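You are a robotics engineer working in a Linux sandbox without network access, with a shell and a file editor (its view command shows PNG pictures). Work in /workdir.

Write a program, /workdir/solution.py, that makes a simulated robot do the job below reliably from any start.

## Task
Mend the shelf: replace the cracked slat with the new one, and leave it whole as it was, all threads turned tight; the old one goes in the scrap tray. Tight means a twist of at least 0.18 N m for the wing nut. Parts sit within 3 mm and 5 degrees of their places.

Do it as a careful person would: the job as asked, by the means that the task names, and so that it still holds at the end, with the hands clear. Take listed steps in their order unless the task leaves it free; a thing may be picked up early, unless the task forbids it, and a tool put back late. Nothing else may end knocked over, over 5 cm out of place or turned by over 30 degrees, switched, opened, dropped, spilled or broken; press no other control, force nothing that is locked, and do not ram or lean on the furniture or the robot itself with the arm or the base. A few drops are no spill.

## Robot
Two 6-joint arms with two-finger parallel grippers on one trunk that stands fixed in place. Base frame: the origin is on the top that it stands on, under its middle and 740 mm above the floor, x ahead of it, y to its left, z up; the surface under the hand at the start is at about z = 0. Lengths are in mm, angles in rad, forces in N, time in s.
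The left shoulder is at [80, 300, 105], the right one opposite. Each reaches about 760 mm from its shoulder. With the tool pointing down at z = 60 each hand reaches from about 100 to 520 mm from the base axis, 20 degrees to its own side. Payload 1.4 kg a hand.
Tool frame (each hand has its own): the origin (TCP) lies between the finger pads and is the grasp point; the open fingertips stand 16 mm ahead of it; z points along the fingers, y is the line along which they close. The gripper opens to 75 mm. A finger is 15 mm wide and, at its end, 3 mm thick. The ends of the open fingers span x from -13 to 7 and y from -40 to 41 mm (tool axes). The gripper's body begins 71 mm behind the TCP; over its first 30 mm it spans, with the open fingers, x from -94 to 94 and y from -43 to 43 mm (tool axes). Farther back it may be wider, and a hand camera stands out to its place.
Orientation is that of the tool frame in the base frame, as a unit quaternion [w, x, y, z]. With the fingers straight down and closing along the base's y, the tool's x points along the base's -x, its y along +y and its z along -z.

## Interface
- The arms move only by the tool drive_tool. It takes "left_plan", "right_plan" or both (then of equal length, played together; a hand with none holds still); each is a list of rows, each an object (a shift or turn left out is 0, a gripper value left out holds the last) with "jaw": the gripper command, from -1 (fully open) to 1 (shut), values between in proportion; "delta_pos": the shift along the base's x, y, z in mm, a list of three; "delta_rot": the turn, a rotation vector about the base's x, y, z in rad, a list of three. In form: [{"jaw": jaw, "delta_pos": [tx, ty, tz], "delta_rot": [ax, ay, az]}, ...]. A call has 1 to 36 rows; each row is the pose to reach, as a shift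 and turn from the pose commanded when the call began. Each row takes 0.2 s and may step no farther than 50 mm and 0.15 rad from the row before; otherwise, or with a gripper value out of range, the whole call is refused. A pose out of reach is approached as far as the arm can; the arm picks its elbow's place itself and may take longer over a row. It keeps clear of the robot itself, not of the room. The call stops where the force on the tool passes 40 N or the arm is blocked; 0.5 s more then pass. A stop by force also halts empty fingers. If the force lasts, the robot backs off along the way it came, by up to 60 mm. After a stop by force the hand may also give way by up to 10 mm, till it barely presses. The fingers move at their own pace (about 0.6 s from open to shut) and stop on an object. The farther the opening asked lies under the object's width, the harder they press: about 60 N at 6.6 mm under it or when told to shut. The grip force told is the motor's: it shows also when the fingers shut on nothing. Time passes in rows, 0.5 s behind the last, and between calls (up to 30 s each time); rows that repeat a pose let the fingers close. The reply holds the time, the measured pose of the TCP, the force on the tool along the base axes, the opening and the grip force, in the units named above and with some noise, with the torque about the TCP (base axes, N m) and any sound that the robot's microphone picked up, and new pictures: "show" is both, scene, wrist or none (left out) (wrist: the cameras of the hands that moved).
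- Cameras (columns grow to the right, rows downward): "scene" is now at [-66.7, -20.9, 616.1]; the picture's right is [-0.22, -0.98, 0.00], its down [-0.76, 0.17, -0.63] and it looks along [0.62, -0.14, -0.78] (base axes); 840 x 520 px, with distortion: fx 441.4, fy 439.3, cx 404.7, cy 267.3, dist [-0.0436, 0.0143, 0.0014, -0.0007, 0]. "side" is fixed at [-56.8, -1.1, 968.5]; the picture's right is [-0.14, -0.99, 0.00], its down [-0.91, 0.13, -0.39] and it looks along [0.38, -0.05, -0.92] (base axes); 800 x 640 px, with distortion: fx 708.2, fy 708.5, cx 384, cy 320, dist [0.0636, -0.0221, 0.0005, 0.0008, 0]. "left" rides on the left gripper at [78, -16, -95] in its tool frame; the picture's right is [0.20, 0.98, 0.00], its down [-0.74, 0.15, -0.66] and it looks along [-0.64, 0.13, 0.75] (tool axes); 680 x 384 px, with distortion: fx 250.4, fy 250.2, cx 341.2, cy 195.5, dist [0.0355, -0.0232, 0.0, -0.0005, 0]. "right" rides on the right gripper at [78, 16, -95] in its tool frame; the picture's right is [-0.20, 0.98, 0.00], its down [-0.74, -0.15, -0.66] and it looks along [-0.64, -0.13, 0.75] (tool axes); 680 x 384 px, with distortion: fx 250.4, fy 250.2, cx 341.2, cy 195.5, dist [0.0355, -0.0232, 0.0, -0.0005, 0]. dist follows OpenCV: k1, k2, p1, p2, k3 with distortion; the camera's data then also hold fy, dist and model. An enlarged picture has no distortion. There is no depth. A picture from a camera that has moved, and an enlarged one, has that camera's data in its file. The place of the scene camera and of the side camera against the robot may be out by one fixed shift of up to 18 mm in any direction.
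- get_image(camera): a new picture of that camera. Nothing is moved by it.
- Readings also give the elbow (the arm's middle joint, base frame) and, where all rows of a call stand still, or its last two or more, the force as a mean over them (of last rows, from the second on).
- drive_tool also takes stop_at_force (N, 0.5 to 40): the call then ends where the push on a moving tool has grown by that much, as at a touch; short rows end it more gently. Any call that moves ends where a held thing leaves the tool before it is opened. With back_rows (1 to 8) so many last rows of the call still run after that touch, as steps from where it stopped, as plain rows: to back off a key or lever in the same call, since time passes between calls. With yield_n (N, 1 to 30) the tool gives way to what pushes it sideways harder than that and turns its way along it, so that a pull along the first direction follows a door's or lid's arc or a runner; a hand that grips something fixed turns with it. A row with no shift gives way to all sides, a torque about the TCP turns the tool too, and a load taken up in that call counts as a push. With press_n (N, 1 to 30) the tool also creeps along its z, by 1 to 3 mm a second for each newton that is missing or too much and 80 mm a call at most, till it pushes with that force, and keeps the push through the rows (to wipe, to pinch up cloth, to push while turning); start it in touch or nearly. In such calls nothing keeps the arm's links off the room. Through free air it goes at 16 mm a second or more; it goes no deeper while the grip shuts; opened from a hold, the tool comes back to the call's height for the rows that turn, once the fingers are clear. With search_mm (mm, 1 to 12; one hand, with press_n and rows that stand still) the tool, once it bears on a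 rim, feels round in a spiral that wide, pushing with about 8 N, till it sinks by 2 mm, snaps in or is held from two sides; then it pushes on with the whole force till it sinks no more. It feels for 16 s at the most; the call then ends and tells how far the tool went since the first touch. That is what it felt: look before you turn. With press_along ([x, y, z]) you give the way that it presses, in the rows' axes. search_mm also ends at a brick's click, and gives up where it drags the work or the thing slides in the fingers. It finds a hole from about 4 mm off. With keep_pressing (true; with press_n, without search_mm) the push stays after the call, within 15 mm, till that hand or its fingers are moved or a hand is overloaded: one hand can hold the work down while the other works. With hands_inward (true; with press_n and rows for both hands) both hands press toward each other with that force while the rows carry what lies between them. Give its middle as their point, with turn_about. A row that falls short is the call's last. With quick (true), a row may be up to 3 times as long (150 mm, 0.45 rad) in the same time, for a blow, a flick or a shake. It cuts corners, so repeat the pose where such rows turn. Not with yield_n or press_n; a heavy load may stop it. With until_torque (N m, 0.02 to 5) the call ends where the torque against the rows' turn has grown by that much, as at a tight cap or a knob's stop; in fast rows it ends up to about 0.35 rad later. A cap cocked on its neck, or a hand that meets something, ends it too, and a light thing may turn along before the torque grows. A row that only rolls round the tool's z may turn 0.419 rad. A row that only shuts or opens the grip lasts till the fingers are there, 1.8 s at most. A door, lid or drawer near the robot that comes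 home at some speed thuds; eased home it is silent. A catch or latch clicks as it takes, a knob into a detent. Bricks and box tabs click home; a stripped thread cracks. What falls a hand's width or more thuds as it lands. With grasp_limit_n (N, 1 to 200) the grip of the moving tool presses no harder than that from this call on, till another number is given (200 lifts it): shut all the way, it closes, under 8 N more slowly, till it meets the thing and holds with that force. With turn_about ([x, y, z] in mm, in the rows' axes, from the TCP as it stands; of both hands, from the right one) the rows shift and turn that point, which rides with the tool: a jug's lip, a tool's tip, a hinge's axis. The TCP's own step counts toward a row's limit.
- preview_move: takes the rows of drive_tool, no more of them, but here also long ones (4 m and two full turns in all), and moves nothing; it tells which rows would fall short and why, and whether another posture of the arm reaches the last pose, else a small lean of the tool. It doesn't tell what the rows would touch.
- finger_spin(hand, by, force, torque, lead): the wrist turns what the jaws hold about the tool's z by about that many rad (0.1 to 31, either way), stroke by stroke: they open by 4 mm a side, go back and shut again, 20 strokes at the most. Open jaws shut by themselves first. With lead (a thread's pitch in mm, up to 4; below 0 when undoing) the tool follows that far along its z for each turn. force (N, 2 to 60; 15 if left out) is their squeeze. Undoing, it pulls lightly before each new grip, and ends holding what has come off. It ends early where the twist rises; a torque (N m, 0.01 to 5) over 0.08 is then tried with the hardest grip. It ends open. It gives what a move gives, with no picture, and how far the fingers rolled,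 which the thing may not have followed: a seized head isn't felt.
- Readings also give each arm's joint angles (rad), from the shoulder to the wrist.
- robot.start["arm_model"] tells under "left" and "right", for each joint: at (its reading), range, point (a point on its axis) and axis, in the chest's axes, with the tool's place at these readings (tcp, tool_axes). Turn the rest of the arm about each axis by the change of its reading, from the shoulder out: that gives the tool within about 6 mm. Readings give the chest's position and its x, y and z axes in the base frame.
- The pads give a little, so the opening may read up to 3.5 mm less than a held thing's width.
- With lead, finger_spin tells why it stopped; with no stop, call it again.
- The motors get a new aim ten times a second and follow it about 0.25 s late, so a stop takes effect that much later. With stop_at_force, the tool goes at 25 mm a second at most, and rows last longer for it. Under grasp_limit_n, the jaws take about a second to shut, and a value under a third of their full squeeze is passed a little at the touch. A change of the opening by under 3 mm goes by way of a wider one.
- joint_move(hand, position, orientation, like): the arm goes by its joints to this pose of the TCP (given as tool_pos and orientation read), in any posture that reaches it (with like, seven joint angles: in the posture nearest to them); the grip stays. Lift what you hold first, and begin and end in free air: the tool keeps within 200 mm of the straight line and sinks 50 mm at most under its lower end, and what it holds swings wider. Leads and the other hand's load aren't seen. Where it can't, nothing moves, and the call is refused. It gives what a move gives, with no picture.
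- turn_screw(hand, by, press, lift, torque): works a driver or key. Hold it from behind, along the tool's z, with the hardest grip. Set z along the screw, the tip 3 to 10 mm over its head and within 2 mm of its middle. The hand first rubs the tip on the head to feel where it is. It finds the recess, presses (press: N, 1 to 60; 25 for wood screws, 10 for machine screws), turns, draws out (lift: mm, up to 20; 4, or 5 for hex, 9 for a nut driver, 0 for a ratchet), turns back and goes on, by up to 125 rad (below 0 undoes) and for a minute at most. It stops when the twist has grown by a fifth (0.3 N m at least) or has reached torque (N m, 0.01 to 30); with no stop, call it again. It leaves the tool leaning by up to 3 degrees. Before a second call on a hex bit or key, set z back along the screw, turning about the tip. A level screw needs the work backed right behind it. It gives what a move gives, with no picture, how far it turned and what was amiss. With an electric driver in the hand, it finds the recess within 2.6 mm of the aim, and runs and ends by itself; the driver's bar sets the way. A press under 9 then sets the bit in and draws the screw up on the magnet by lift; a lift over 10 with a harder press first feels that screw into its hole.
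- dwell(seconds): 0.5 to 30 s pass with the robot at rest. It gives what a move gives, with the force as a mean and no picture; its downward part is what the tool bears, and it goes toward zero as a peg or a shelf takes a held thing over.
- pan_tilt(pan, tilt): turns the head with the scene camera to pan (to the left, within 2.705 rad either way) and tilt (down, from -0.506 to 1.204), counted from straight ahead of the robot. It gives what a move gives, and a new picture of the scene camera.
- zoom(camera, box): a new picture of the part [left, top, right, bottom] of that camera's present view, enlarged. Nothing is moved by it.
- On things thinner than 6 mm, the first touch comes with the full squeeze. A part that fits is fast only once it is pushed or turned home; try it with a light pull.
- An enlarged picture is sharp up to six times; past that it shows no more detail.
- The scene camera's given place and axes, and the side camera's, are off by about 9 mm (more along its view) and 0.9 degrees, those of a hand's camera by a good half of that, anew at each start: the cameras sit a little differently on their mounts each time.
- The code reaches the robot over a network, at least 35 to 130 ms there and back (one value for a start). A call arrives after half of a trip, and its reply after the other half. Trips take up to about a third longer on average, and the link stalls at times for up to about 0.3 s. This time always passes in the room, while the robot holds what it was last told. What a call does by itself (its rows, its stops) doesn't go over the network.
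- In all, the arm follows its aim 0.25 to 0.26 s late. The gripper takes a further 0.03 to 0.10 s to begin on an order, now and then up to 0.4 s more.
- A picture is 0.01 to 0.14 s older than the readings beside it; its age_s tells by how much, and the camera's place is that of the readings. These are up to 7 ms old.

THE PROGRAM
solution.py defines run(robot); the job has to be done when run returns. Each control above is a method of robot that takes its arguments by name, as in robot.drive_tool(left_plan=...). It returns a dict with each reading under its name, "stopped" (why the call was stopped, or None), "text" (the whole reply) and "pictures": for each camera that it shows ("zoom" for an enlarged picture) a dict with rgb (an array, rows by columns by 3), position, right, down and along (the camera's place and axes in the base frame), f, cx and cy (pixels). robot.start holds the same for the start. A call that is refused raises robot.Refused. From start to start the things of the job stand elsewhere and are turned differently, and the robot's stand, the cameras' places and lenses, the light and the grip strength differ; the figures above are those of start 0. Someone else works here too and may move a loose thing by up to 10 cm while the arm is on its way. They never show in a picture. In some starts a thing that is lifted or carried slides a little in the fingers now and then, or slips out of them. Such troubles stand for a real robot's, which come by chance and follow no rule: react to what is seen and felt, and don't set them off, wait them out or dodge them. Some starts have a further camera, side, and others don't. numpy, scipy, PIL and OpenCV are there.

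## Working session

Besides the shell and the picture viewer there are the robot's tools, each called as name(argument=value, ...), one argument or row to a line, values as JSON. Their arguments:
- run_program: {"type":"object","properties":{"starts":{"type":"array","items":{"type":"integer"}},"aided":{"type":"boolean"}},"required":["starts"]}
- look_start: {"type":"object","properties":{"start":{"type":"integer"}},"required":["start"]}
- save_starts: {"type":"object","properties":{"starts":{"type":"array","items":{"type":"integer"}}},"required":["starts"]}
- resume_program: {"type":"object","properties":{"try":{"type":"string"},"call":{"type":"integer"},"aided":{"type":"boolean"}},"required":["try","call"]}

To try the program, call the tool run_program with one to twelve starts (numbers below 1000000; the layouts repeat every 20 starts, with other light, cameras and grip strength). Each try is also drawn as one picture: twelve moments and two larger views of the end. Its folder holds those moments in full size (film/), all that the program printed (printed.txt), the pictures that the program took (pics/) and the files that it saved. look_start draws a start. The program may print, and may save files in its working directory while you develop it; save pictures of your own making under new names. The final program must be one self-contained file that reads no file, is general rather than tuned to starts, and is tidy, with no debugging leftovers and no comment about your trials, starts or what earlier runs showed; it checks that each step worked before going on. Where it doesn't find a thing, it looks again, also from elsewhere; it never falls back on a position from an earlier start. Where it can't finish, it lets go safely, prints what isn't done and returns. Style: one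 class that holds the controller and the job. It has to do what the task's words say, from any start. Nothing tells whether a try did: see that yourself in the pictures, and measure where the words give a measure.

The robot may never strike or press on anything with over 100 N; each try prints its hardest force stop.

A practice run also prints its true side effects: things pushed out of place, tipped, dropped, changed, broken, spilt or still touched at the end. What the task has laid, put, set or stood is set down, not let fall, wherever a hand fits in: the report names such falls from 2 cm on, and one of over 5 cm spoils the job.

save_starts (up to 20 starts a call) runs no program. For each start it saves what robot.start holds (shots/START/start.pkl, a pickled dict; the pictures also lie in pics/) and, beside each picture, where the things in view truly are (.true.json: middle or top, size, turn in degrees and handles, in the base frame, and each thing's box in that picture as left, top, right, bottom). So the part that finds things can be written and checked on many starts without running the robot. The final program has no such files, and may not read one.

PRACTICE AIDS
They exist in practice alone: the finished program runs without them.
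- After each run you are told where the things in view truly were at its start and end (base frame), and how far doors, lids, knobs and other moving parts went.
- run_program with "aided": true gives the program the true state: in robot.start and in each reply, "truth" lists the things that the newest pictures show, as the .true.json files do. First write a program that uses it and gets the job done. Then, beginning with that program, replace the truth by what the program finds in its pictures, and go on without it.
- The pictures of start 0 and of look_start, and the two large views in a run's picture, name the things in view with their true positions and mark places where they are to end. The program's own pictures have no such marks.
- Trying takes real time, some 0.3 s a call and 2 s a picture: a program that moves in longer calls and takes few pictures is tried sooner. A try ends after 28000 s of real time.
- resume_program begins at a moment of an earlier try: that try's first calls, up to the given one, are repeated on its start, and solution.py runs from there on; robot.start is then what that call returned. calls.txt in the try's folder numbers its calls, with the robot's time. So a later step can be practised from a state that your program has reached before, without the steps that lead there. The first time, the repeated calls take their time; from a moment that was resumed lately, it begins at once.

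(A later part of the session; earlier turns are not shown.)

```bash
cd /workdir; sed -n 420,830p solution.py
```

```text
    contrast = norm(expected, axis=1)
    return ((contrast < 0.28) | (change_along(seen, expected) > 0.3 * contrast)).all()


def fit_ends(view, part, fit, others, prior):
    """Slides the fit of a long part along its length if its ends are not where it has them, and show well elsewhere."""
    if ends_agree(view, part, fit.pose, others):
        return fit
    axis = np.r_[fit.pose[:3, part.size.argmax()], 0, 0, 0]
    slid = [fit_shape(view, part.shape, nudged(fit.pose, axis * shift), others, prior + 16 * np.outer(axis, axis))
            for shift in range(-104, 105, 8)]
    slid = [option for option in slid if ends_agree(view, part, option.pose, others)]
    return max([fit] + slid, key=lambda option: option.ends + option.share + 0.2 * (option is fit))


def grid(centre, half, cell, height):
    axes = [np.arange(c - h, c + h + cell / 2, cell) for c, h in zip(centre, half)]
    return np.stack(np.meshgrid(*axes, [height], indexing="ij"), -1)[:, :, 0]


def top_view(view, points, surface, others):
    """The picture's colours at a grid of points, and whether each is seen with nothing but the surface behind it."""
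    pixels, eye = project(view, points), view.pose[:3, 3]
    owner = cast(eye, unit(points.reshape(-1, 3) - eye), [surface] + others)[2].reshape(points.shape[:2])
    return sample(view.rgb, pixels), in_picture(view, pixels) & (owner == 0) & ((points - eye) @ view.pose[:3, 2] > 20)


def find_flat(view, bodies, size, region, yaws, others, cell=4.0):
    """Where in a region (centre, half size) of the table a flat thing's colours match best: a score and a pose."""
    points = grid(*region, cell, size[2])
    rgb, seen = top_view(view, points, body(TABLE, pose()), others)
    best = 0.0, pose()
    if not seen.any():
        return best
    hues = hue(rgb)
    hues = (hues - np.percentile(hues[seen], 30, axis=0)) * seen[..., None]
    radius = cell * np.ceil(norm(size[:2]) / cell)
    offsets = grid((0, 0), (radius, radius), cell, size[2])

    def summed(image, weights):
        return cv2.filter2D(np.float32(image), -1, np.float32(weights), borderType=cv2.BORDER_CONSTANT)

    for yaw in yaws:
        local = offsets @ rot_z(yaw)
        inside = (np.abs(local[..., :2]) <= size[:2]).all(-1)
        colours = cast(ZENITH, unit(local.reshape(-1, 3) - ZENITH), bodies)[1].reshape(local.shape)
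        pattern = hue(colours) * inside[..., None]
        power = (pattern ** 2).sum(-1)
        match = summed(hues[..., 0], pattern[..., 0]) + summed(hues[..., 1], pattern[..., 1])
        score = 2 * match / (summed((hues ** 2).sum(-1), inside) + 0.7 * summed(seen, power) + 0.3 * power.sum())
        score += 0.015 * (norm(points[..., :2] - region[0], axis=2) < 12)
        if score.max() > best[0]:
            best = score.max(), pose(points.reshape(-1, 3)[score.argmax()] * (1, 1, 0), rot_z(yaw))
    return best


def strange_spots(view, bodies, height):
    """Points at a height over the bodies round which the picture has the most edges that they do not explain."""
    tints = tint(view.rgb)
    edges = np.clip(norm(np.concatenate(np.gradient(tints, axis=(0, 1)), axis=2), axis=2) / 0.05 - 0.6, 0, 1)
    for pixel in project(view, visible_edges(view, bodies, [], 3)[0]):
        cv2.circle(edges, tuple(pixel.round().astype(int).tolist()), 4, 0, -1)
    energy = cv2.GaussianBlur(edges, (0, 0), 9)
    rows, columns = np.nonzero((energy == cv2.dilate(energy, np.ones((31, 31)))) & (energy > 0.02))
    rays = rays_through(view, np.c_[columns, rows])
    points = view.pose[:3, 3] + rays * np.minimum(cast(view.pose[:3, 3], rays, bodies)[0], 1e4)[:, None]
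    near = (points[:, 2] < STUD_Z + 1) & (norm(points - view.pose[:3, 3], axis=1) < 380)
    best = np.flatnonzero(near)[np.argsort(-energy[rows, columns][near])]
    return points[best] + rays[best] * height / rays[best, 2:]


def stands_out(view, thing, others, least):
    """Whether at least that share of a thing's edges would not be there without it, and the picture bears these out."""
    points, tangents, contrast = visible_edges(view, [thing], others, 2)
    pixels, known = project(view, points), project(view, visible_edges(view, others, [], 2)[0])
    novel = norm(pixels[:, None] - known, axis=2).min(1, initial=np.inf) > 2.5
    reach, weight = 2.5 * blur_scale(view, thing.pose[:3, 3]), novel * clearness(contrast) ** 2
    offset, found = match_edges(view, pixels, normals(view, points, tangents), contrast, reach)
    return novel.mean() > least and (found & (np.abs(offset) < reach / 2)) @ weight > 0.25 * weight.sum()


def crack_share(view, slat, others):
    """The share of a slat's top that thin dark lines cover."""
    rgb, seen = top_view(view, apply(slat.pose, grid((0, 0), (74, 19), 0.5, 12)), slat, others)
    light, seen = np.log(rgb.sum(-1) + 24), cv2.erode(np.uint8(seen), np.ones((21, 21))) > 0
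    dark = cv2.morphologyEx(light, cv2.MORPH_BLACKHAT, np.ones((1, 11)), borderType=cv2.BORDER_REPLICATE) > 0.15
    return (dark & seen)[:, 6:-6].sum() / seen.size


# ---------------------------------------------------------------- the controller and the job

DOWN = np.diag([-1.0, 1.0, -1.0])
OPEN, WING_GAP, SLACK, PAD = 75.0, 58.0, 15.0, 12.0
TIGHT, ATTEMPTS, LEAST_ROOM, SNAGS, SHORT = 0.18, 8, 0.07, 10, "fell short"
STATIONS = [(-60, 60, 135, -30), (0, 40, 115, -95), (-60, 0, 105, 10), (-40, 130, 135, -60), (-100, 30, 125, -10), (0, -30, 115, -70)]
LEANS, TIPPING_LEANS = np.radians([10, 15, 20, 25, 30]), np.radians([-27, -18, -9, 0, 12, 24, 35])
JOINTS, LEVERS = [0, 1, 3, 4, 5, 6], np.array([1, 1, 1, 100, 100, 100])
ROCKING = np.array([0.012, 0.009, -0.009, -0.012, -0.012, 0.012])
ERROR_SIGMA = np.r_[[0.03] * 6, 15, 15, 4, 0.01, 0.015, 0.02, 0.015, 0.01, 0.02, [1.0] * 3, [0.006] * 3]
PLAY_SIGMA = np.r_[0.7, 0.7, 0.5, [0.0025] * 3]


class Setback(Exception):
    """A step did not work."""


def hand_axes(yaw, lean):
    """The tool pointing down, leaning towards its camera about the line of closing, then turned by yaw."""
    return rot_z(yaw) @ rot([0, -lean, 0]) @ DOWN


def holds(width, yaws, points):
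    """Ways to grip a part across a width: the hand's yaw (degrees) and the place of its pads, on the part."""
    return [SimpleNamespace(width=width, yaw=np.radians(yaw), point=np.array(point, float)) for point in points for yaw in yaws]


def hand_at(point, yaw, lean):
    return pose(point, hand_axes(yaw, lean)) @ pose((0, 0, -PAD))


HUB_HOLDS, WING_HOLDS = holds(16, (67.5, -67.5, 112.5, -112.5), [(0, 0, 7)]), holds(41, (0, 180), [(0, 0, 14)])
HALF_TURNS, ANY_TURNS = np.radians([0, 180]), np.radians(np.arange(0, 360, 45))
ON_SIDE = rot([0, np.pi / 2, 0])

# A part counts as seen when a share of its edges shows: "likely" where it is expected, "sure" elsewhere.
# A small part may have tumbled: then it lies in one of its "tumbles", and its "side_holds" serve to grip it.
KINDS = {
    "slat": dict(shape=SLAT, small=False, likely=0.38, sure=0.56, turns=HALF_TURNS,
                 holds=holds(44, (0, 180), [(x, 0, 7) for x in (0, -35, 35, -70, 70)])),
    "batten": dict(shape=BATTEN, small=False, likely=0.38, sure=0.58, turns=HALF_TURNS,
                   holds=holds(28, (90, -90), [(0, y, 8) for y in (0, -35, 35, -80, 80)])),
    "collar": dict(shape=COLLAR, small=True, likely=0.45, sure=0.72, turns=ANY_TURNS,
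                   holds=holds(23.5, range(0, 360, 45), [(0, 0, 5.3)]), tumbles=[ON_SIDE],
                   side_holds=holds(23.5, (0, 180), [(0, 0, 4)]) + holds(8, (90, -90), [(0, 0, 4)])),
    "wing nut": dict(shape=NUT, small=True, likely=0.62, sure=0.72, turns=ANY_TURNS, holds=HUB_HOLDS,
                     tumbles=[ON_SIDE @ rot_z(roll) for roll in (-0.33, 0, 0.33)] + [rot([0, 2.165, 0])],
                     side_holds=holds(40, (0, 180), [(0, 0, 15)]) + holds(13, (90, -90), [(0, 0, 6)])),
    "scrap tray": dict(shape=TRAY, small=False, sure=0.33)}


def new_part(name, home):
    return sized_body(where=pose(home), name=name, home=pose(home), seated=False, trapped=False,
                      trail=[], failed_holds=[], **KINDS[name])


def tumbled(part):
    return part.small and tilt_of(part.pose) > 0.6


def squared(part, grip):
    """A part's pose in the hand as the pads leave it: centred between them and, if it is long, flat against them."""
    if not part.small:
        across = grip[:3, part.size[:2].argmin()]
        grip = pivoted(grip, np.array([0, 0, PAD]), np.cross(across, (0, np.sign(across[1]), 0)))
    return pose((0, -apply(grip, (0, 0, part.size[2] / 2))[1], 0)) @ grip


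def berth(on, offset, rim=0.0, slack=15.0, snug=False):
    """Where a part is to lie: its pose on another thing, the height of what it must clear, and how exactly."""
    return SimpleNamespace(on=on, offset=offset, rim=rim, slack=slack, snug=snug)


class ShelfMender:
    def __init__(self, robot):
        self.robot, self.readings = robot, dict(robot.start)
        self.base, self.head = pose(), pose()
        self.frame, self.table = sized_body(FRAME, pose()), body(TABLE, pose())
        self.slats = [new_part("slat", (0, y, POCKET_Z)) for y in SLAT_YS]
        self.battens = [new_part("batten", (s * STUD_X, 0, RAIL_Z)) for s in SIDES]
        self.collars = [new_part("collar", (s * STUD_X, 0, BATTEN_Z)) for s in SIDES]
        self.nuts = [new_part("wing nut", (s * STUD_X, 0, COLLAR_Z)) for s in SIDES]
        self.parts = self.slats + self.battens + self.collars + self.nuts
        for part in self.slats + self.battens + self.collars:
            part.seated = True
        self.arms = [self.make_arm(name) for name in ("right", "left")]
        self.working = self.arms[0]
        self.old_slat = self.new_slat = self.tray = self.scrap = None
        self.fixtures, self.bookings = [], []

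    # ------------------------------------------------------------ kinematics

    def make_arm(self, name):
        model = self.readings["arm_model"][name]
        chest = np.array(self.readings["chest position"])
        points, axes = np.array(model["point"])[JOINTS] + chest, np.array(model["axis"])[JOINTS]
        tool = pose(model["tcp"] + chest, np.transpose(model["tool_axes"]))
        wrist = points[5] + axes[5] * ((points[4] - points[5]) @ axes[5])
        arm = SimpleNamespace(
            name=name, foot=np.r_[points[0, :2], points[1, 2]], wrist=apply(inv(tool), wrist),
            links=[norm((points[1] - points[0])[:2]), *norm(np.diff([*points[1:4], wrist], axis=0), axis=1)],
            signs=np.sign(axes[range(6), [2, 1, 1, 1, 0, 2]]), errors=np.zeros(len(ERROR_SIGMA) + 6),
            doubt=np.diag(np.r_[ERROR_SIGMA, PLAY_SIGMA] ** 2), held=None, grip=None, first_grip=None, gap=OPEN, ready=False)
        ends = arm.signs[:, None] * (np.array(model["range"])[JOINTS] - np.array(model["at"])[JOINTS, None])
        arm.limits = np.sort(self.posture(arm, tool).angles[:, None] + ends, axis=1)
        arm.aim = arm.last_look = arm.rest = self.reading(arm)
        arm.lens = view_of(self.readings["pictures"][name])
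        arm.mount = inv(arm.aim) @ arm.lens.pose
        return arm

    def posture(self, arm, reading):
        """The joint angles, joint places and Jacobian that go with a tool pose as the motors read it."""
        tool = inv(self.base) @ reading
        offset, upper, fore, drop = arm.links
        wrist = apply(tool, arm.wrist) - arm.foot
        swing = np.arctan2(wrist[1], wrist[0])
        pitch, sway, roll = Rotation.from_matrix(rot_z(-swing) @ tool[:3, :3] @ DOWN).as_euler("YXZ")
        wrist = np.array([norm(wrist[:2]), 0, wrist[2]])
        knuckle = wrist + drop * np.array([np.sin(pitch), 0, np.cos(pitch)])
        span = np.hypot(knuckle[0] - offset, knuckle[2])
        bend = np.arccos(np.clip((span ** 2 - upper ** 2 - fore ** 2) / (2 * upper * fore), -1, 1))
        raising = np.arctan2(knuckle[0] - offset, knuckle[2]) - np.arctan2(fore * np.sin(bend), upper + fore * np.cos(bend))
        elbow = (offset + upper * np.sin(raising), 0, upper * np.cos(raising))
        plane = self.base @ pose(arm.foot, rot_z(swing))
        places = apply(plane, [(0, 0, 0), (offset, 0, 0), elbow, knuckle, wrist, wrist])
        axes = np.array([(0, 0, 1), *[(0, 1, 0)] * 3, (np.cos(pitch), 0, -np.sin(pitch))]) @ plane[:3, :3].T
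        axes = np.vstack([axes, -reading[:3, 2]])
        return SimpleNamespace(angles=np.array([swing, raising, bend, pitch - raising - bend, sway, roll]), places=places,
                               axes=axes, jacobian=np.c_[np.cross(axes, reading[:3, 3] - places), axes].T)

    def room(self, arm, target):
        """The least margin (rad) of the joints to their ends, the elbow to straight or the wall, and the hand to the robot."""
        reading = self.reading_for(arm, target, 1)
        posture, hand = self.posture(arm, reading), apply(inv(self.base) @ reading, [(0, 0, PAD), arm.mount[:3, 3], (-44, 0, -90)])
        to_foot = norm(hand - np.clip(hand, arm.foot * (1, 1, 0), arm.foot), axis=1) - (90, 97, 143)
        to_post = norm(hand[:, :2], axis=1) - (98, 48, 0)
        return min(*(posture.angles - arm.limits[:, 0]), *(arm.limits[:, 1] - posture.angles), 0.5 * (posture.angles[2] - 0.25),
                   (posture.places[2, 1] - RIGHT_Y) / arm.links[1], *to_foot / 100, *to_post / 100)

    def error_terms(self, arm, reading):
        """How joint offsets, the stand's place, sag, the tool's seat and play each move the tool."""
        posture, tool = self.posture(arm, reading), reading[:3, 3]
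        stand = np.r_[np.cross(np.eye(3), tool - posture.places[0]).T, np.eye(3)]
        moments = np.cross(apply(reading, (-40, 0, -110)) - posture.places, (0, 0, -1))
        sag = posture.jacobian * (moments * posture.axes).sum(1) / 250
        return np.c_[posture.jacobian, np.eye(6)[:, :3], stand, sag[:, [1, 2, 4]], np.kron(np.eye(2), reading[:3, :3]), np.eye(6)]

    def reading(self, arm):
        w, x, y, z = self.readings[arm.name + "_orientation"]
        return self.base @ pose(self.readings[arm.name + "_tool_pos"], Rotation.from_quat([x, y, z, w]).as_matrix())

    def corrected(self, arm, reading):
        return nudged(reading, self.error_terms(arm, reading) @ arm.errors)

    def tool(self, arm):
        """Where the tool truly is, as far as is known."""
        return self.corrected(arm, self.reading(arm))

    def aimed(self, arm):
        """Where the tool would truly come to rest if nothing held it."""
        return self.corrected(arm, arm.aim)

    def reading_for(self, arm, target, rounds=3):
        reading = target
        for _ in range(rounds):
            reading = nudged(target, -self.error_terms(arm, reading) @ arm.errors)
        return reading

    def opening(self, arm):
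        return self.readings[arm.name + "_finger_gap"]

    def torque(self, arm):
        """The torque against a clockwise turn about the vertical."""
        return self.readings[arm.name + "_wrist_torque"][2]

    # ------------------------------------------------------------ moving

    def send(self, arm, aims, gap=None, **options):
        """Plays poses, given as the motors should read them, as rows.  Returns why the robot stopped, if it did."""
        arm.gap = arm.gap if gap is None else gap
        jaw = float(np.clip(1 - 2 * arm.gap / OPEN, -1, 1))
        for first in range(0, len(aims), 36):
            batch = aims[first:first + 36]
            steps = [step_between(arm.aim, aim).reshape(2, 3) @ self.base[:3, :3] for aim in batch]
            plan = [{"jaw": jaw, "delta_pos": shift.tolist(), "delta_rot": turn.tolist()} for shift, turn in steps]
            self.readings.update(self.robot.drive_tool(**{arm.name + "_plan": plan}, **options))
            short = "short" in self.readings["text"] or norm(step_between(batch[-1], self.reading(arm)) * LEVERS) > 35
            stopped = self.readings["stopped"] or (SHORT if short else None)
            arm.aim = self.reading(arm) if stopped else batch[-1]
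            if arm.held is not None:
                self.follow_held(arm, stopped or "")
            if stopped:
                return stopped
        return None

    def follow_held(self, arm, stopped):
        """Keeps the held part's pose up with the hand, and checks that it is still there."""
        part = arm.held
        part.trail, part.pose = [part.pose], self.tool(arm) @ arm.grip
        if "left the tool" in stopped or self.opening(arm) < arm.width - 3:
            arm.held = None
            raise Setback(f"the {part.name} slipped out of the fingers")

    def path(self, arm, targets, pace=30.0, turning=0.14):
        """Rows that lead through true tool poses in straight lines."""
        aims = [arm.aim]
        for target in targets:
            start = aims[-1]
            step = step_between(start, self.reading_for(arm, target))
            count = int(max(norm(step[:3]) / pace, norm(step[3:]) / turning)) + 1
            aims += [nudged(start, step * (k + 1) / count) for k in range(count)]
        return aims[1:]

    def shiver(self, arm, aim):
        """Rows that rock every joint less and less, so that friction leaves it where it is aimed."""
        swing = self.posture(arm, aim).jacobian @ ROCKING
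        return [nudged(aim, swing * share) for share in (1, -1, 0.85, -0.8, 0.7, -0.6, 0.5, -0.4, 0.2, 0)]

    def settle(self, arm, targets=(), pace=30.0, **options):
        """Moves through the targets and lets the joints come to rest free of friction."""
        aims = self.path(arm, targets, pace) or [arm.aim]
        return self.send(arm, aims + self.shiver(arm, aims[-1]), **options)

    def reach(self, arm, target, tolerance=1.6, pace=30.0, **options):
        """Brings the tool to a pose in free air."""
        for _ in range(3):
            stopped = self.settle(arm, self.swing(arm, self.aimed(arm), target), pace, **options)
            arm.aim = nudged(arm.aim, 0.7 * step_between(arm.aim, self.reading(arm)))
            miss = step_between(self.tool(arm), target)
            if stopped or max(norm(miss[:3]), 100 * norm(miss[3:])) < tolerance:
                break
        return stopped

    def eased(self, arm, target, least=0.04):
        """The pose with the tool leaning and turning towards the arm's foot as little as the joints allow."""
        bearing = self.bearing(arm, target[:3, 3])
        way = np.sign(wrap(bearing - yaw_of(target[:3, :3] @ DOWN)))
        turns = sorted(product([0], np.arange(-14, 7) * 0.05, way * np.arange(7) * 0.1), key=norm)
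        options = (nudged(target, np.r_[0, 0, 0, rot_z(bearing) @ turn]) for turn in turns)
        return next((option for option in options if self.room(arm, option) > least), target)

    def outside(self, arm, target):
        """The pose moved out from the arm's foot and from the head's post, if it is too near to pass them."""
        for centre, radius in ((arm.foot, 195), ((0, 0, 0), 135)):
            offset = (target[:3, 3] - apply(self.base, centre)) * (1, 1, 0)
            target = pose(unit(offset) * max(0, radius - norm(offset))) @ target
        return target

    def bearing(self, arm, point):
        x, y, _ = point - apply(self.base, arm.foot)
        return np.arctan2(y, x)

    def turn_between(self, arm, start, end):
        """The change of yaw from one tool pose to another, the way round that the wrist allows."""
        bearings = [self.bearing(arm, tool[:3, 3]) for tool in (start, end)]
        first, last = (bearing + wrap(yaw_of(tool[:3, :3] @ DOWN) - bearing) for bearing, tool in zip(bearings, (start, end)))
        return last - first

    def swing(self, arm, start, end):
        """Poses on the way from one tool pose to another."""
        spin = np.r_[0, 0, 0, 0, 0, self.turn_between(arm, start, end)]
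        rest = step_between(start, nudged(end, -spin))
        count = int(max(norm(rest[:3]) / 56, (abs(spin[5]) + norm(rest[3:])) / 0.26)) + 1
        return [nudged(nudged(start, rest * share), spin * share) for share in np.arange(1, count + 1) / count]

    def route(self, arm, target, height):
        """Poses that lead up, across and down.  On a long way the hand keeps clear of what stands behind the shelf."""
        stops = start, end = [raised(tool, max(0, height - tool[2, 3])) for tool in (self.aimed(arm), target)]
        if norm(step_between(start, end) * (1, 1, 0, 50, 50, 50)) > 80:
            stops[1:1] = [pose((min(0, -15 - tool[0, 3]), np.clip(other[1, 3] - tool[1, 3], -40, 40), 0)) @ tool
                          for tool, other in ((start, end), (end, start))]
        between = [self.outside(arm, tool) for a, b in zip(stops, stops[1:]) for tool in self.swing(arm, a, b)]
        return [self.eased(arm, start), *(self.eased(arm, tool, 0.1) for tool in between[:-1]), self.eased(arm, end), self.eased(arm, target)]

    def travel(self, arm, target, height=112.0, **options):
        """Goes over everything on the table to a pose; if something stops the arm, it tries again, higher."""
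        for _ in range(3):
            stopped = self.settle(arm, self.route(arm, target, height), **options)
            arm.aim = self.reading(arm)
            if not stopped or norm(step_between(self.tool(arm), target) * LEVERS) < 20:
                return
            height += 30 * (stopped != SHORT)
        raise Setback(f"the {arm.name} arm is blocked")

    def ease(self, arm, targets):
        """Moves slowly, the joints rocking so that friction does not pull the tool off its line."""
        aims = self.path(arm, targets, 2.0, 0.1)
        rocked = [self.shiver(arm, aim)[4 + k % 2] for k, aim in enumerate(aims[::-1])][::-1]
        return self.send(arm, rocked + self.shiver(arm, aims[-1])[5:])

    # ------------------------------------------------------------ looking

    @staticmethod
    def finger_bodies(tool, gap):
        return [body(FINGERS[s], tool @ pose((0, s * gap / 2, 0))) for s in SIDES]

    def hand_bodies(self, arm):
        return self.finger_bodies(self.tool(arm), self.opening(arm)) + [body(PALM, self.tool(arm))]

    def arm_bodies(self, arm):
        joints = self.posture(arm, self.reading(arm)).places[:5]
        return [body(LINK, pose(point)) for a, b in zip(joints, joints[1:]) for point in np.linspace(a, b, 6)]

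    def landmarks(self):
        return [self.frame] + [part for part in self.parts if part.seated]

    def scenery(self, subjects):
        return [thing for thing in [self.frame, self.table] + self.parts if all(thing is not subject for subject in subjects)]

    def bystanders(self, subjects):
        """Everything but the subjects: what may hide them or show behind them."""
        return self.scenery(subjects) + [piece for arm in self.arms for piece in self.hand_bodies(arm)]

    def clearance(self, points, part):
        """How high points are over whatever, other than the part, lies under them."""
        return cast(ZENITH, unit(points - ZENITH), self.scenery([part]) + self.fixtures)[0] - norm(points - ZENITH, axis=1)

    def hand_picture(self, arm, point=None, enlarged=1.0):
        """A new view of a hand's camera, truly placed, enlarged round a point."""
        lens = arm.lens
        lens.pose = self.tool(arm) @ arm.mount
        if enlarged == 1.0:
```

```bash
cd /workdir; sed -n 830,1230p solution.py
```

```text
        if enlarged == 1.0:
            view = view_of(self.robot.get_image(camera=arm.name)["pictures"][arm.name])
        else:
            half = lens.size / enlarged / 2
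            middle = np.clip(project(lens, point), half, lens.size - half)
            box = [int(edge) for edge in np.r_[middle - half, middle + half].round()]
            view = view_of(self.robot.zoom(camera=arm.name, box=box)["pictures"]["zoom"])
        view.pose = lens.pose
        return view

    def overviews(self):
        """New views of the table from the head, turned this way and that, and from the side camera if there is one."""
        for pan in (0.0, -0.45, 0.45):
            yield view_of(self.robot.pan_tilt(pan=pan, tilt=0.95)["pictures"]["scene"])
        if "side" in self.robot.start["pictures"]:
            yield view_of(self.robot.get_image(camera="side")["pictures"]["side"])

    def calibrate_camera(self, arm):
        """Finds how the hand's camera truly sits, from the outline of the open fingers."""
        tool = self.tool(arm)
        view = self.hand_picture(arm, apply(tool, (0, 0, -15)), 1.6)
        fingers = [body(finger.shape[:3], finger.pose) for finger in self.finger_bodies(tool, self.opening(arm))]
        fit = best_fit(view, fingers, [], tool[:3, 3], spread(8, (0.6, 0.3, 0.6), tool[:3, :3]), True)
        if fit.share > 0.55:
            arm.mount = inv(nudged(tool, fit.step)) @ view.pose
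        return fit.share > 0.55

    def look(self, arm, point=None, enlarged=1.0):
        """Takes a picture with the hand's camera and learns from the shelf in it where the hand truly is."""
        reading = self.reading(arm)
        travel = step_between(arm.last_look, reading)
        memory = 0.8 * np.exp(-norm(travel[:3]) / 100 - norm(travel[3:]))
        fading = np.r_[np.ones(len(ERROR_SIGMA)), np.full(6, memory)]
        arm.errors, arm.last_look = arm.errors * fading, reading
        arm.doubt = arm.doubt * np.outer(fading, fading) + np.diag(np.r_[0 * ERROR_SIGMA, PLAY_SIGMA] ** 2) * (1 - memory ** 2)
        view, terms = self.hand_picture(arm, point, enlarged), self.error_terms(arm, reading)
        prior, marks = terms @ arm.doubt @ terms.T, self.landmarks()
        arguments = view, marks, self.bystanders(marks), self.tool(arm)[:3, 3]
        fit = best_fit(*arguments, prior + spread(0.5, 0.1), np.trace(prior[:3, :3]) > 9)
        if fit.share < 0.5:
            fit = max(fit, best_fit(*arguments, prior + spread(3, 0.7), True), key=lambda f: f.count)
        view.placed = fit.count > 60 and fit.share > (0.42 if fit.count < 250 else 0.3)
        if view.placed:
            information = inv(inv(fit.information + 1e-3 * inv(prior)) + spread(0.1, 0.05))
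            arm.doubt = inv(inv(arm.doubt) + terms.T @ information @ terms)
            arm.errors = arm.errors - arm.doubt @ terms.T @ information @ fit.step
            view.pose = self.tool(arm) @ arm.mount
        view.doubt, view.hand = terms @ arm.doubt @ terms.T, self.hand_bodies(arm)
        if arm.held is not None:
            arm.held.pose = self.tool(arm) @ arm.grip
        return view

    def rival_fits(self, arm, view, part, wider):
        """Fits of a part farther from where it is thought to be; a held part may have swung between the pads."""
        others, tool = self.bystanders([part]), self.tool(arm)
        angles = np.arange(-0.8, 0.81, 0.1) if part is arm.held else ()
        swung = [pivoted(part.pose, apply(tool, (0, 0, PAD)), tool[:3, 1] * angle) for angle in angles]
        fits = [fit_shape(view, part.shape, guess, others, 0.36 * wider) for guess in swung]
        return fits + [fit_shape(view, part.shape, part.pose, others, wider, True)]

    def outdoes(self, part, rival, fit):
        """Whether a rival fit is clearly better than a fit, possible and, for a long part at rest, truly another."""
        apart = norm(apply(rival.pose, part.points) - apply(fit.pose, part.points), axis=1).max()
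        another = part.small or part is self.working.held or fit.share < part.likely or apart > 8.5
        better = rival.share > max(part.sure, fit.share + 0.15) and rival.count > max(20, 0.8 * fit.count)
        return better and another and not self.sunk(part, rival.pose)

    def locate(self, arm, part, prior, wider=None, loose=False):
        """Tells whether the hand's camera shows a part within the prior or, clearly better, near it; notes its pose."""
        point = apply(part.pose, (0, 0, 8))
        view = self.look(arm, point, 2.0 if part.small and distance_to([self.frame], [point]) == 0 else 1.0)
        if wider is None:
            prior, wider = prior + view.doubt, 25 * prior + view.doubt
        if part.small:
            view = self.hand_picture(arm, point, 3.5)
        others = self.bystanders([part])
        fit = fit_shape(view, part.shape, part.pose, others, prior)
        if fit.share < 0.8:
            rivals = [rival for rival in self.rival_fits(arm, view, part, wider) if self.outdoes(part, rival, fit)]
            fit = max(rivals, key=lambda rival: rival.share, default=fit)
        if loose and not part.small:
            fit = fit_ends(view, part, fit, others, prior)
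        found = fit.share > part.likely and fit.count > 20
        if found:
            part.pose = fit.pose
        return found

    # ------------------------------------------------------------ searching

    def fallen(self, part, where):
        """The pose in which a part comes to rest when it drops straight down; a long one tips on what lies under it."""
        if part.shape is NUT and norm(where[:2, 3] - part.home[:2, 3]) < 10 and tilt_of(where) < 0.6:
            return pose((*part.home[:2, 3], np.clip(where[2, 3], COLLAR_Z, THREAD_Z)), where[:3, :3])
        if part.small:
            return raised(where, -self.clearance(apply(where, part.points), part).min())
        level, sole = levelled(where), part.points[part.points[:, 2] < 0.1] * (1 - 3 / part.size)
        rise, along, across = linprog((1, 0, 0), -np.c_[np.ones(len(sole)), sole[:, :2]], self.clearance(apply(level, sole), part),
                                      bounds=[(None, None), (-0.6, 0.6), (-0.6, 0.6)]).x
        return level @ pose((0, 0, rise), rot((across, -along, 0)))

    def sunk(self, part, where):
        """Whether a part is long and would, at a pose, run through something that stands on the table."""
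        inner = np.maximum(apply(where, part.points * (1 - 5 / part.size)), (-np.inf, -np.inf, 0))
        return not part.small and np.mean(self.clearance(inner, part) < -6) > 0.05

    def surroundings(self):
        return self.fixtures + [link for arm in self.arms for link in self.arm_bodies(arm)]

    def on_table(self, view, part, region):
        """A score and a pose for the likeliest place of a flat part on the table."""
        others, yaws = self.bystanders([part, self.table]) + self.surroundings(), yaw_of(part.pose) + np.radians(np.arange(-90, 90, 6))
        return find_flat(view, [body(part.shape, pose())], part.size, region, yaws, others)

    def believable(self, view, part, fit):
        """Whether a fit surely shows a part: whole, lying on something, and not another known thing."""
        twins = [other for other in self.parts if other is not part and other.shape is part.shape]
        return (fit.share > part.sure and fit.count > 20 and not self.sunk(part, fit.pose)
                and self.clearance(apply(fit.pose, part.points), part).min() < (12 if part.shape is NUT else 8)
                and in_picture(view, project(view, apply(fit.pose, part.points))).mean() > (0.9 if part.small else 0.6)
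                and all(norm(twin.pose[:2, 3] - fit.pose[:2, 3]) > 15 for twin in twins)
                and stands_out(view, body(part.shape, fit.pose), self.bystanders([part]), 0.5 if part.small else 0.12))

    def choose_pose(self, view, part, guesses, prior):
        """Tells whether a part shows near one of the guessed poses, the likeliest first; notes its pose."""
        others = self.bystanders([part])
        near = [fit_shape(view, part.shape, guess, others, prior) for guess in guesses]
        best = sorted(range(1, len(guesses)), key=lambda k: -near[k].share)[:5]
        fits = [fit_shape(view, part.shape, guesses[k], others, prior, True) for k in [0] + best] + ([] if part.small else near)
        for fit in sorted(fits, key=lambda option: 0.05 * tilt_of(option.pose) - option.share):
            if self.believable(view, part, fit):
                part.pose = (fit if part.small else fit_ends(view, part, fit, others, prior)).pose
                return True
        return False

    def mislaid(self, part, place):
        """Poses in which a long part may have missed its seat: a batten tipped over its stud, a slat on the rails."""
        if part.shape is BATTEN:
            return [pivoted(levelled(place, STUD_Z), np.r_[part.home[:2, 3], STUD_Z], (s * 0.17, 0, 0)) for s in SIDES]
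        shifts = [(x, 0, 0) for x in (-75, -30, 30, 75)] + list(product((-8, 0, 8), (-7, 7), [0]))
        return [self.fallen(part, part.home @ pose(shift)) for shift in shifts]

    def spot_long(self, view, part, place):
        """Tells whether a long part shows in its seat, on the table near a place, or on whatever lies at that place."""
        off_seat = norm(place[:2, 3] - part.home[:2, 3])
        if off_seat < 30:
            fit = fit_shape(view, part.shape, part.home, self.bystanders([part]), spread(0.5, 0.1))
            if fit.share > 0.7 and self.believable(view, part, fit):
                part.pose = fit.pose
                return True
        score, flat = self.on_table(view, part, (place[:2, 3], (240, 240)))
        if score > 0.5 and self.choose_pose(view, part, [flat], spread((7, 7, 0.3), (0.2, 0.2, 3)) + view.doubt):
            return True
        guesses = [self.fallen(part, guess) for guess in (place, flat)] + (self.mislaid(part, place) if off_seat < 110 else [])
        return self.choose_pose(view, part, guesses, spread((12, 12, 3), (4, 4, 7)))

    def spot_small(self, arm, view, part, place):
        """Tells whether a small part shows, either way up, at a place or where the view has something unexplained."""
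        eye, middle = view.pose[:3, 3], np.array([0, 0, 0.4 * part.size[2]])
        strange = strange_spots(view, self.bystanders([part]), 8)
        strange = strange[cast(eye, unit(strange - eye), self.surroundings())[2] < 0][:5]
        attitudes = [rot_z(yaw_of(place) + yaw) for yaw in np.radians(np.arange(0, 180 if part.shape is NUT else 1, 30))]
        attitudes += [rot_z(yaw) @ tumble for yaw in np.radians(np.arange(0, 360, 30)) for tumble in part.tumbles]
        for point in [apply(self.fallen(part, place), middle), *sorted(strange, key=lambda p: norm(p - place[:3, 3]))]:
            guesses = [self.fallen(part, pose(point, axes) @ pose(-middle)) for axes in attitudes]
            if self.choose_pose(self.hand_picture(arm, point, 3.5), part, guesses, spread((7, 7, 3), (4, 4, 12))):
                return True
        return False

    def spot_tray(self, view, tray, place):
        """Tells whether the tray's colour shows near a place; notes its pose if that is clear, or new."""
        score, flat = self.on_table(view, tray, (place[:2, 3], (260, 240)))
        if score > (0.8 if norm(flat[:3, 3] - tray.pose[:3, 3]) < 18 else tray.sure):
            tray.pose = flat
        return score > tray.sure

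    def spot(self, arm, part, place):
        """Tells whether a part shows anywhere near a place in the hand's view; notes its pose."""
        view = self.look(arm)
        if part.shape is TRAY:
            return self.spot_tray(view, part, place)
        return self.spot_small(arm, view, part, place) if part.small else self.spot_long(view, part, place)

    def likely_places(self, part):
        """Where to look for a part: where it last was, where the overviews show its like, then all over the table."""
        if any(part is known for known in self.parts):
            yield from part.trail + [part.pose]
        if not part.small:
            self.withdraw()
            for view in self.overviews():
                view.pose = self.head @ view.pose
                score, guess = self.on_table(view, part, ((-30, 0), (320, 560)))
                if score > 0.3:
                    yield guess
        points = sorted(product((30, -160), (0, -170, -340, 170, 340), [0]), key=lambda point: norm(point - part.pose[:3, 3]))
        yield from map(pose, points)

    def hover_poses(self, arm, part, point, yaw):
        """Poses from which the hand's camera sees a part at a point, from three sides, clear of the fingers."""
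        bearing, broadside = self.bearing(arm, point), yaw + np.pi / 2 * (part.size[0] > part.size[1])
        for heading in bearing + wrap(broadside - bearing + np.radians(np.roll([0, 60, -60], len(part.failed_holds) // 2)), np.pi):
            options = [pose(point, rot(rot_z(bearing) @ (0, -lean, 0)) @ hand_axes(heading, 0)) @ pose((0.42 * height - 40, 0, -height))
                       for height in ((104, 75) if part.small else (170, 135, 104, 75)) for lean in np.radians([0, 10, 20, 30, -15, -30])]
            yield from [tool for tool in options if self.room(arm, tool) > LEAST_ROOM][:1]

    def hover(self, part, place, leads=2):
        """Tells whether a part shows from any side when a hand hovers over a place; notes its pose.

        What shows far off is only a lead, and is looked at again from above.
        """
        point, last = np.clip(place[:3, 3], (-260, -420, RAIL_Z), (BACK_X, 420, RAIL_Z)), part.pose
        arm = min(self.arms, key=lambda a: norm(point - apply(self.base, a.foot)) - 60 * (a is self.working))
        for tool in self.hover_poses(arm, part, point, yaw_of(place)):
            self.engage(arm)
            self.travel(arm, tool, gap=OPEN)
            if self.spot(arm, part, place):
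                if norm(part.pose[:2, 3] - place[:2, 3]) < 45:
                    return True
                lead, part.pose = part.pose, last
                if leads and self.hover(part, lead, leads - 1):
                    return True
        return False

    def search(self, part, places=None):
        """Finds a part by hovering over one likely place after another."""
        tried = []
        for place in places or self.likely_places(part):
            if all(norm(place[:2, 3] - other) > 30 for other in tried):
                tried.append(place[:2, 3])
                if self.hover(part, place):
                    part.trail = []
                    return
        if part.small and distance_to([self.frame], [part.pose[:3, 3]]) == 0:
            part.pose = pose(np.clip(part.pose[:3, 3], (-60, -120, 0), (60, 120, 0)))
        raise Setback(f"the {part.name} is not to be found")

    # ------------------------------------------------------------ choosing arms, grips and places

    @staticmethod
    def aloft(part, where):
        """The pose raised so far that the part clears the studs."""
        return raised(where, STUD_Z + (8 if part.small else 19) - underside(part, where))

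    def leeway(self, arm, part, where, hand):
        """The arm's least room when it holds a part, with the hand placed so on it, at a pose and above it."""
        idle = next(other for other in self.arms if other is not arm)
        if norm(where[:2, 3] - idle.rest[:2, 3]) < 220 or norm(where[:2, 3] - apply(self.base, idle.foot)[:2]) < 220:
            return -1.0
        return min(self.room(arm, level @ hand) for level in (self.aloft(part, where), where))

    def snags(self, part, tool, gap):
        """How many points of the hand, at a pose, would be in something other than the part."""
        pieces = self.finger_bodies(tool, gap) + [body(PALM + HOUSING, tool)]
        points = np.vstack([apply(thing.pose, piece.points[::4]) for thing in pieces for piece in thing.shape])
        return (self.clearance(points, part) < -2.5).sum()

    def handiest(self, arm, part, goal, hand, least=LEAST_ROOM):
        """The cost and pose of the best way round to lay a part, held so, at a goal."""
        options = [(np.inf, goal)]
        for turn in part.turns:
            end = nudged(goal, np.r_[0, 0, 0, 0, 0, turn])
            room = self.leeway(arm, part, end, hand)
            if room > least and self.snags(part, end @ hand, 2 * min(part.size[:2]) + SLACK) < SNAGS:
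                options.append(((0.03 if part.small else 0.3) * (turn != 0) - 0.1 * room, end))
                if turn == 0:
                    break
        return min(options, key=lambda option: option[0])

    def opening_for(self, part, tool, width):
        """The cost and the opening with which the fingers get round a part; a narrow one only where it lies cramped."""
        for spared in (0, 9):
            snags = self.snags(part, tool, width + SLACK - spared)
            if snags < SNAGS + spared:
                return 0.05 * (snags + spared), width + SLACK - spared
        return np.inf, None

    def plan_move(self, part, start, goal, arms=None, leans=(*LEANS, 0, *-LEANS[::2])):
        """The handiest arm and grip that take a part from one pose to another, or None."""
        plans = []
        for arm, hold in product(arms or self.arms, part.holds):
            for lean in leans:
                hand = hand_at(hold.point, hold.yaw, lean)
                room = self.leeway(arm, part, start, hand)
                cramp, gap = self.opening_for(part, start @ hand, hold.width) if room > LEAST_ROOM else (np.inf, None)
                cost = self.handiest(arm, part, goal, hand)[0] if gap else np.inf
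                if cost < np.inf:
                    cost += (lean if lean > 0 else 0.6 - lean) + 0.007 * norm(hold.point[:2])
                    cost += cramp + 0.03 * (arm is not self.working) - 0.2 * room
                    cost += 0.15 * sum(hold is failed for failed in part.failed_holds)
                    plans.append(SimpleNamespace(cost=cost, arm=arm, hand=hand, hold=hold, gap=gap))
                    break
        return min(plans, key=lambda plan: plan.cost, default=None)

    def plan_return(self, part, start):
        """The arm and grip that take a part from a pose back to its place, or None."""
        if part.shape is NUT:
            return self.plan_move(part, start, start, [part.plan.arm], [part.plan.lean])
        return self.plan_move(part, start, part.home)

    def side_grips(self, part):
        """The arms and grips that can take a tumbled part, the fingertips down on what it lies on."""
        heading = np.arctan2(part.pose[1, 2], part.pose[0, 2])
        for hold, lean in product(part.side_holds, TIPPING_LEANS):
            point = apply(part.pose, hold.point)
            depth = (point[2] - underside(part, part.pose) - 3.5 - 2 * abs(lean)) / np.cos(lean)
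            hand = inv(part.pose) @ hand_at(point, heading + hold.yaw, lean) @ pose((0, 0, depth))
            if self.snags(part, part.pose @ hand, hold.width + SLACK) < SNAGS / 2:
                for arm in self.arms:
                    if self.leeway(arm, part, part.pose, hand) > LEAST_ROOM:
                        yield SimpleNamespace(arm=arm, hand=hand, hold=hold, gap=hold.width + SLACK)

    def plan_righting(self, part):
        """The grip and the free place with which a tumbled part is stood as nearly upright as can be."""
        options = [(plan, pose(axes=hand_axes(0, lean) @ plan.hand[:3, :3].T)) for plan in self.side_grips(part) for lean in TIPPING_LEANS]
        spots = list(islice(self.free_spots(part, part.pose[:3, 3], 40), 8))
        for plan, attitude in sorted(options, key=lambda option: tilt_of(option[1]) + 0.05 * (option[0].arm is not self.working)):
            for spot in spots:
                goal = raised(spot @ attitude, -underside(part, attitude))
                if self.handiest(plan.arm, part, goal, plan.hand)[0] < np.inf:
                    return plan, berth(self.table, goal)
        raise Setback(f"the {part.name} lies where it cannot be gripped")

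    def spacing(self, part, where):
        """How far a part at a pose is from the nearest other thing on the table."""
        others = [thing for thing in [self.frame] + self.parts + self.fixtures if thing is not part]
        return distance_to(others + [booking for booking in self.bookings if booking.part is not part], apply(where, part.points))

    def free_spots(self, part, near, margin=20):
        """Poses for a part on the table, a margin clear of everything; first those near a point and not under an arm."""
        points = np.array(list(product(range(-290, 61, 25), range(-425, 426, 25), [0])))
        cramped = sum(np.maximum(200 - norm((points - apply(self.base, arm.foot))[:, :2], axis=1), 0) for arm in self.arms)
        order = np.argsort(norm(points - near, axis=1) + 4 * cramped)
        for point, yaw in product(points[order], np.radians([0] if part.small else [0, 90, 30, -30, 60, -60])):
            spot = pose(point, rot_z(yaw))
            if apply(inv(self.base) @ spot, part.points)[:, 0].min() > 50 and self.spacing(part, spot) > margin:
                yield spot

    def return_cost(self, part, start):
        """How awkward it is to take a part back from a pose, whichever way a nut's wings may point."""
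        plans = [self.plan_return(part, start @ pose(axes=rot_z(turn))) for turn in ((0, np.pi / 2) if part.shape is NUT else (0,))]
        return max(plan.cost if plan else np.inf for plan in plans)

    def parking(self, part):
        """Free spots from which one arm can take a part back to its place; the roomy and handy ones first."""
        for margin, cost in ((35 if part.small else 20, self.return_cost(part, part.home) + 0.07), (20, np.inf)):
            spots = self.free_spots(part, np.array([-200, 0, 0]), margin)
            yield from (spot for spot in spots if self.return_cost(part, spot) < cost)

    def seat_of(self, part):
        return berth(self.frame, part.home, RAIL_Z if part.home[2, 3] < RAIL_Z else STUD_Z, slack=9, snug=True)

    def plan_stage(self, part, place):
        """The grip for a part and where to lay it: in its place or, if that takes two moves, at a stop on the way."""
        if tumbled(part):
            return self.plan_righting(part)
        goal = self.goal_of(place)
        plan = self.plan_move(part, part.pose, goal)
        if plan:
            return plan, place
        if self.plan_move(part, part.pose, part.pose):
            stops = (berth(self.table, spot) for spot in self.free_spots(part, (part.pose[:3, 3] + goal[:3, 3]) / 2))
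            for stop in chain(stops, [self.seat_of(part)] if part is self.old_slat else []):
                plan = self.plan_move(part, part.pose, self.goal_of(stop))
                if plan and self.plan_move(part, self.goal_of(stop), goal):
                    return plan, stop
        raise Setback(f"the {part.name} is out of reach")

    def withdraw(self, but=None):
        """Takes the arms to their places of rest beside the shelf."""
        for arm in self.arms:
            if arm is not but and norm(step_between(self.tool(arm), arm.rest)[:3]) > 50:
                self.travel(arm, arm.rest, gap=OPEN)

    def engage(self, arm):
        """Gives the shelf over to one arm."""
        self.withdraw(but=arm)
        self.working = arm
        if not arm.ready:
            self.prepare(arm)

    def prepare(self, arm):
        """Learns where a hand and its camera truly are, from its fingers and from views of the shelf."""
        side, calibrated, arm.views = np.sign(arm.foot[1]), self.calibrate_camera(arm), []
        for x, y, z, yaw in STATIONS:
            self.travel(arm, hand_at((x, y * side, z), np.radians(yaw * side), LEANS[0]), gap=OPEN)
            calibrated = calibrated or self.calibrate_camera(arm)
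            if calibrated:
                arm.views += [view for view in [self.look(arm)] if view.placed]
            if len(arm.views) == 3:
                arm.ready = True
                return
        raise Setback(f"the {arm.name} hand's camera does not show the shelf")

    # ------------------------------------------------------------ handling parts

    def grasp(self, arm, part, width):
        """Shuts the fingers on a part and notes how it lies in the hand."""
        self.send(arm, [arm.aim] * 4, gap=0)
        if abs(self.opening(arm) + 1 - width) > 3.5:
            raise Setback(f"the fingers missed the {part.name}")
        arm.held, arm.width, part.seated = part, self.opening(arm), False
        arm.grip = arm.first_grip = squared(part, inv(self.tool(arm)) @ part.pose)
```

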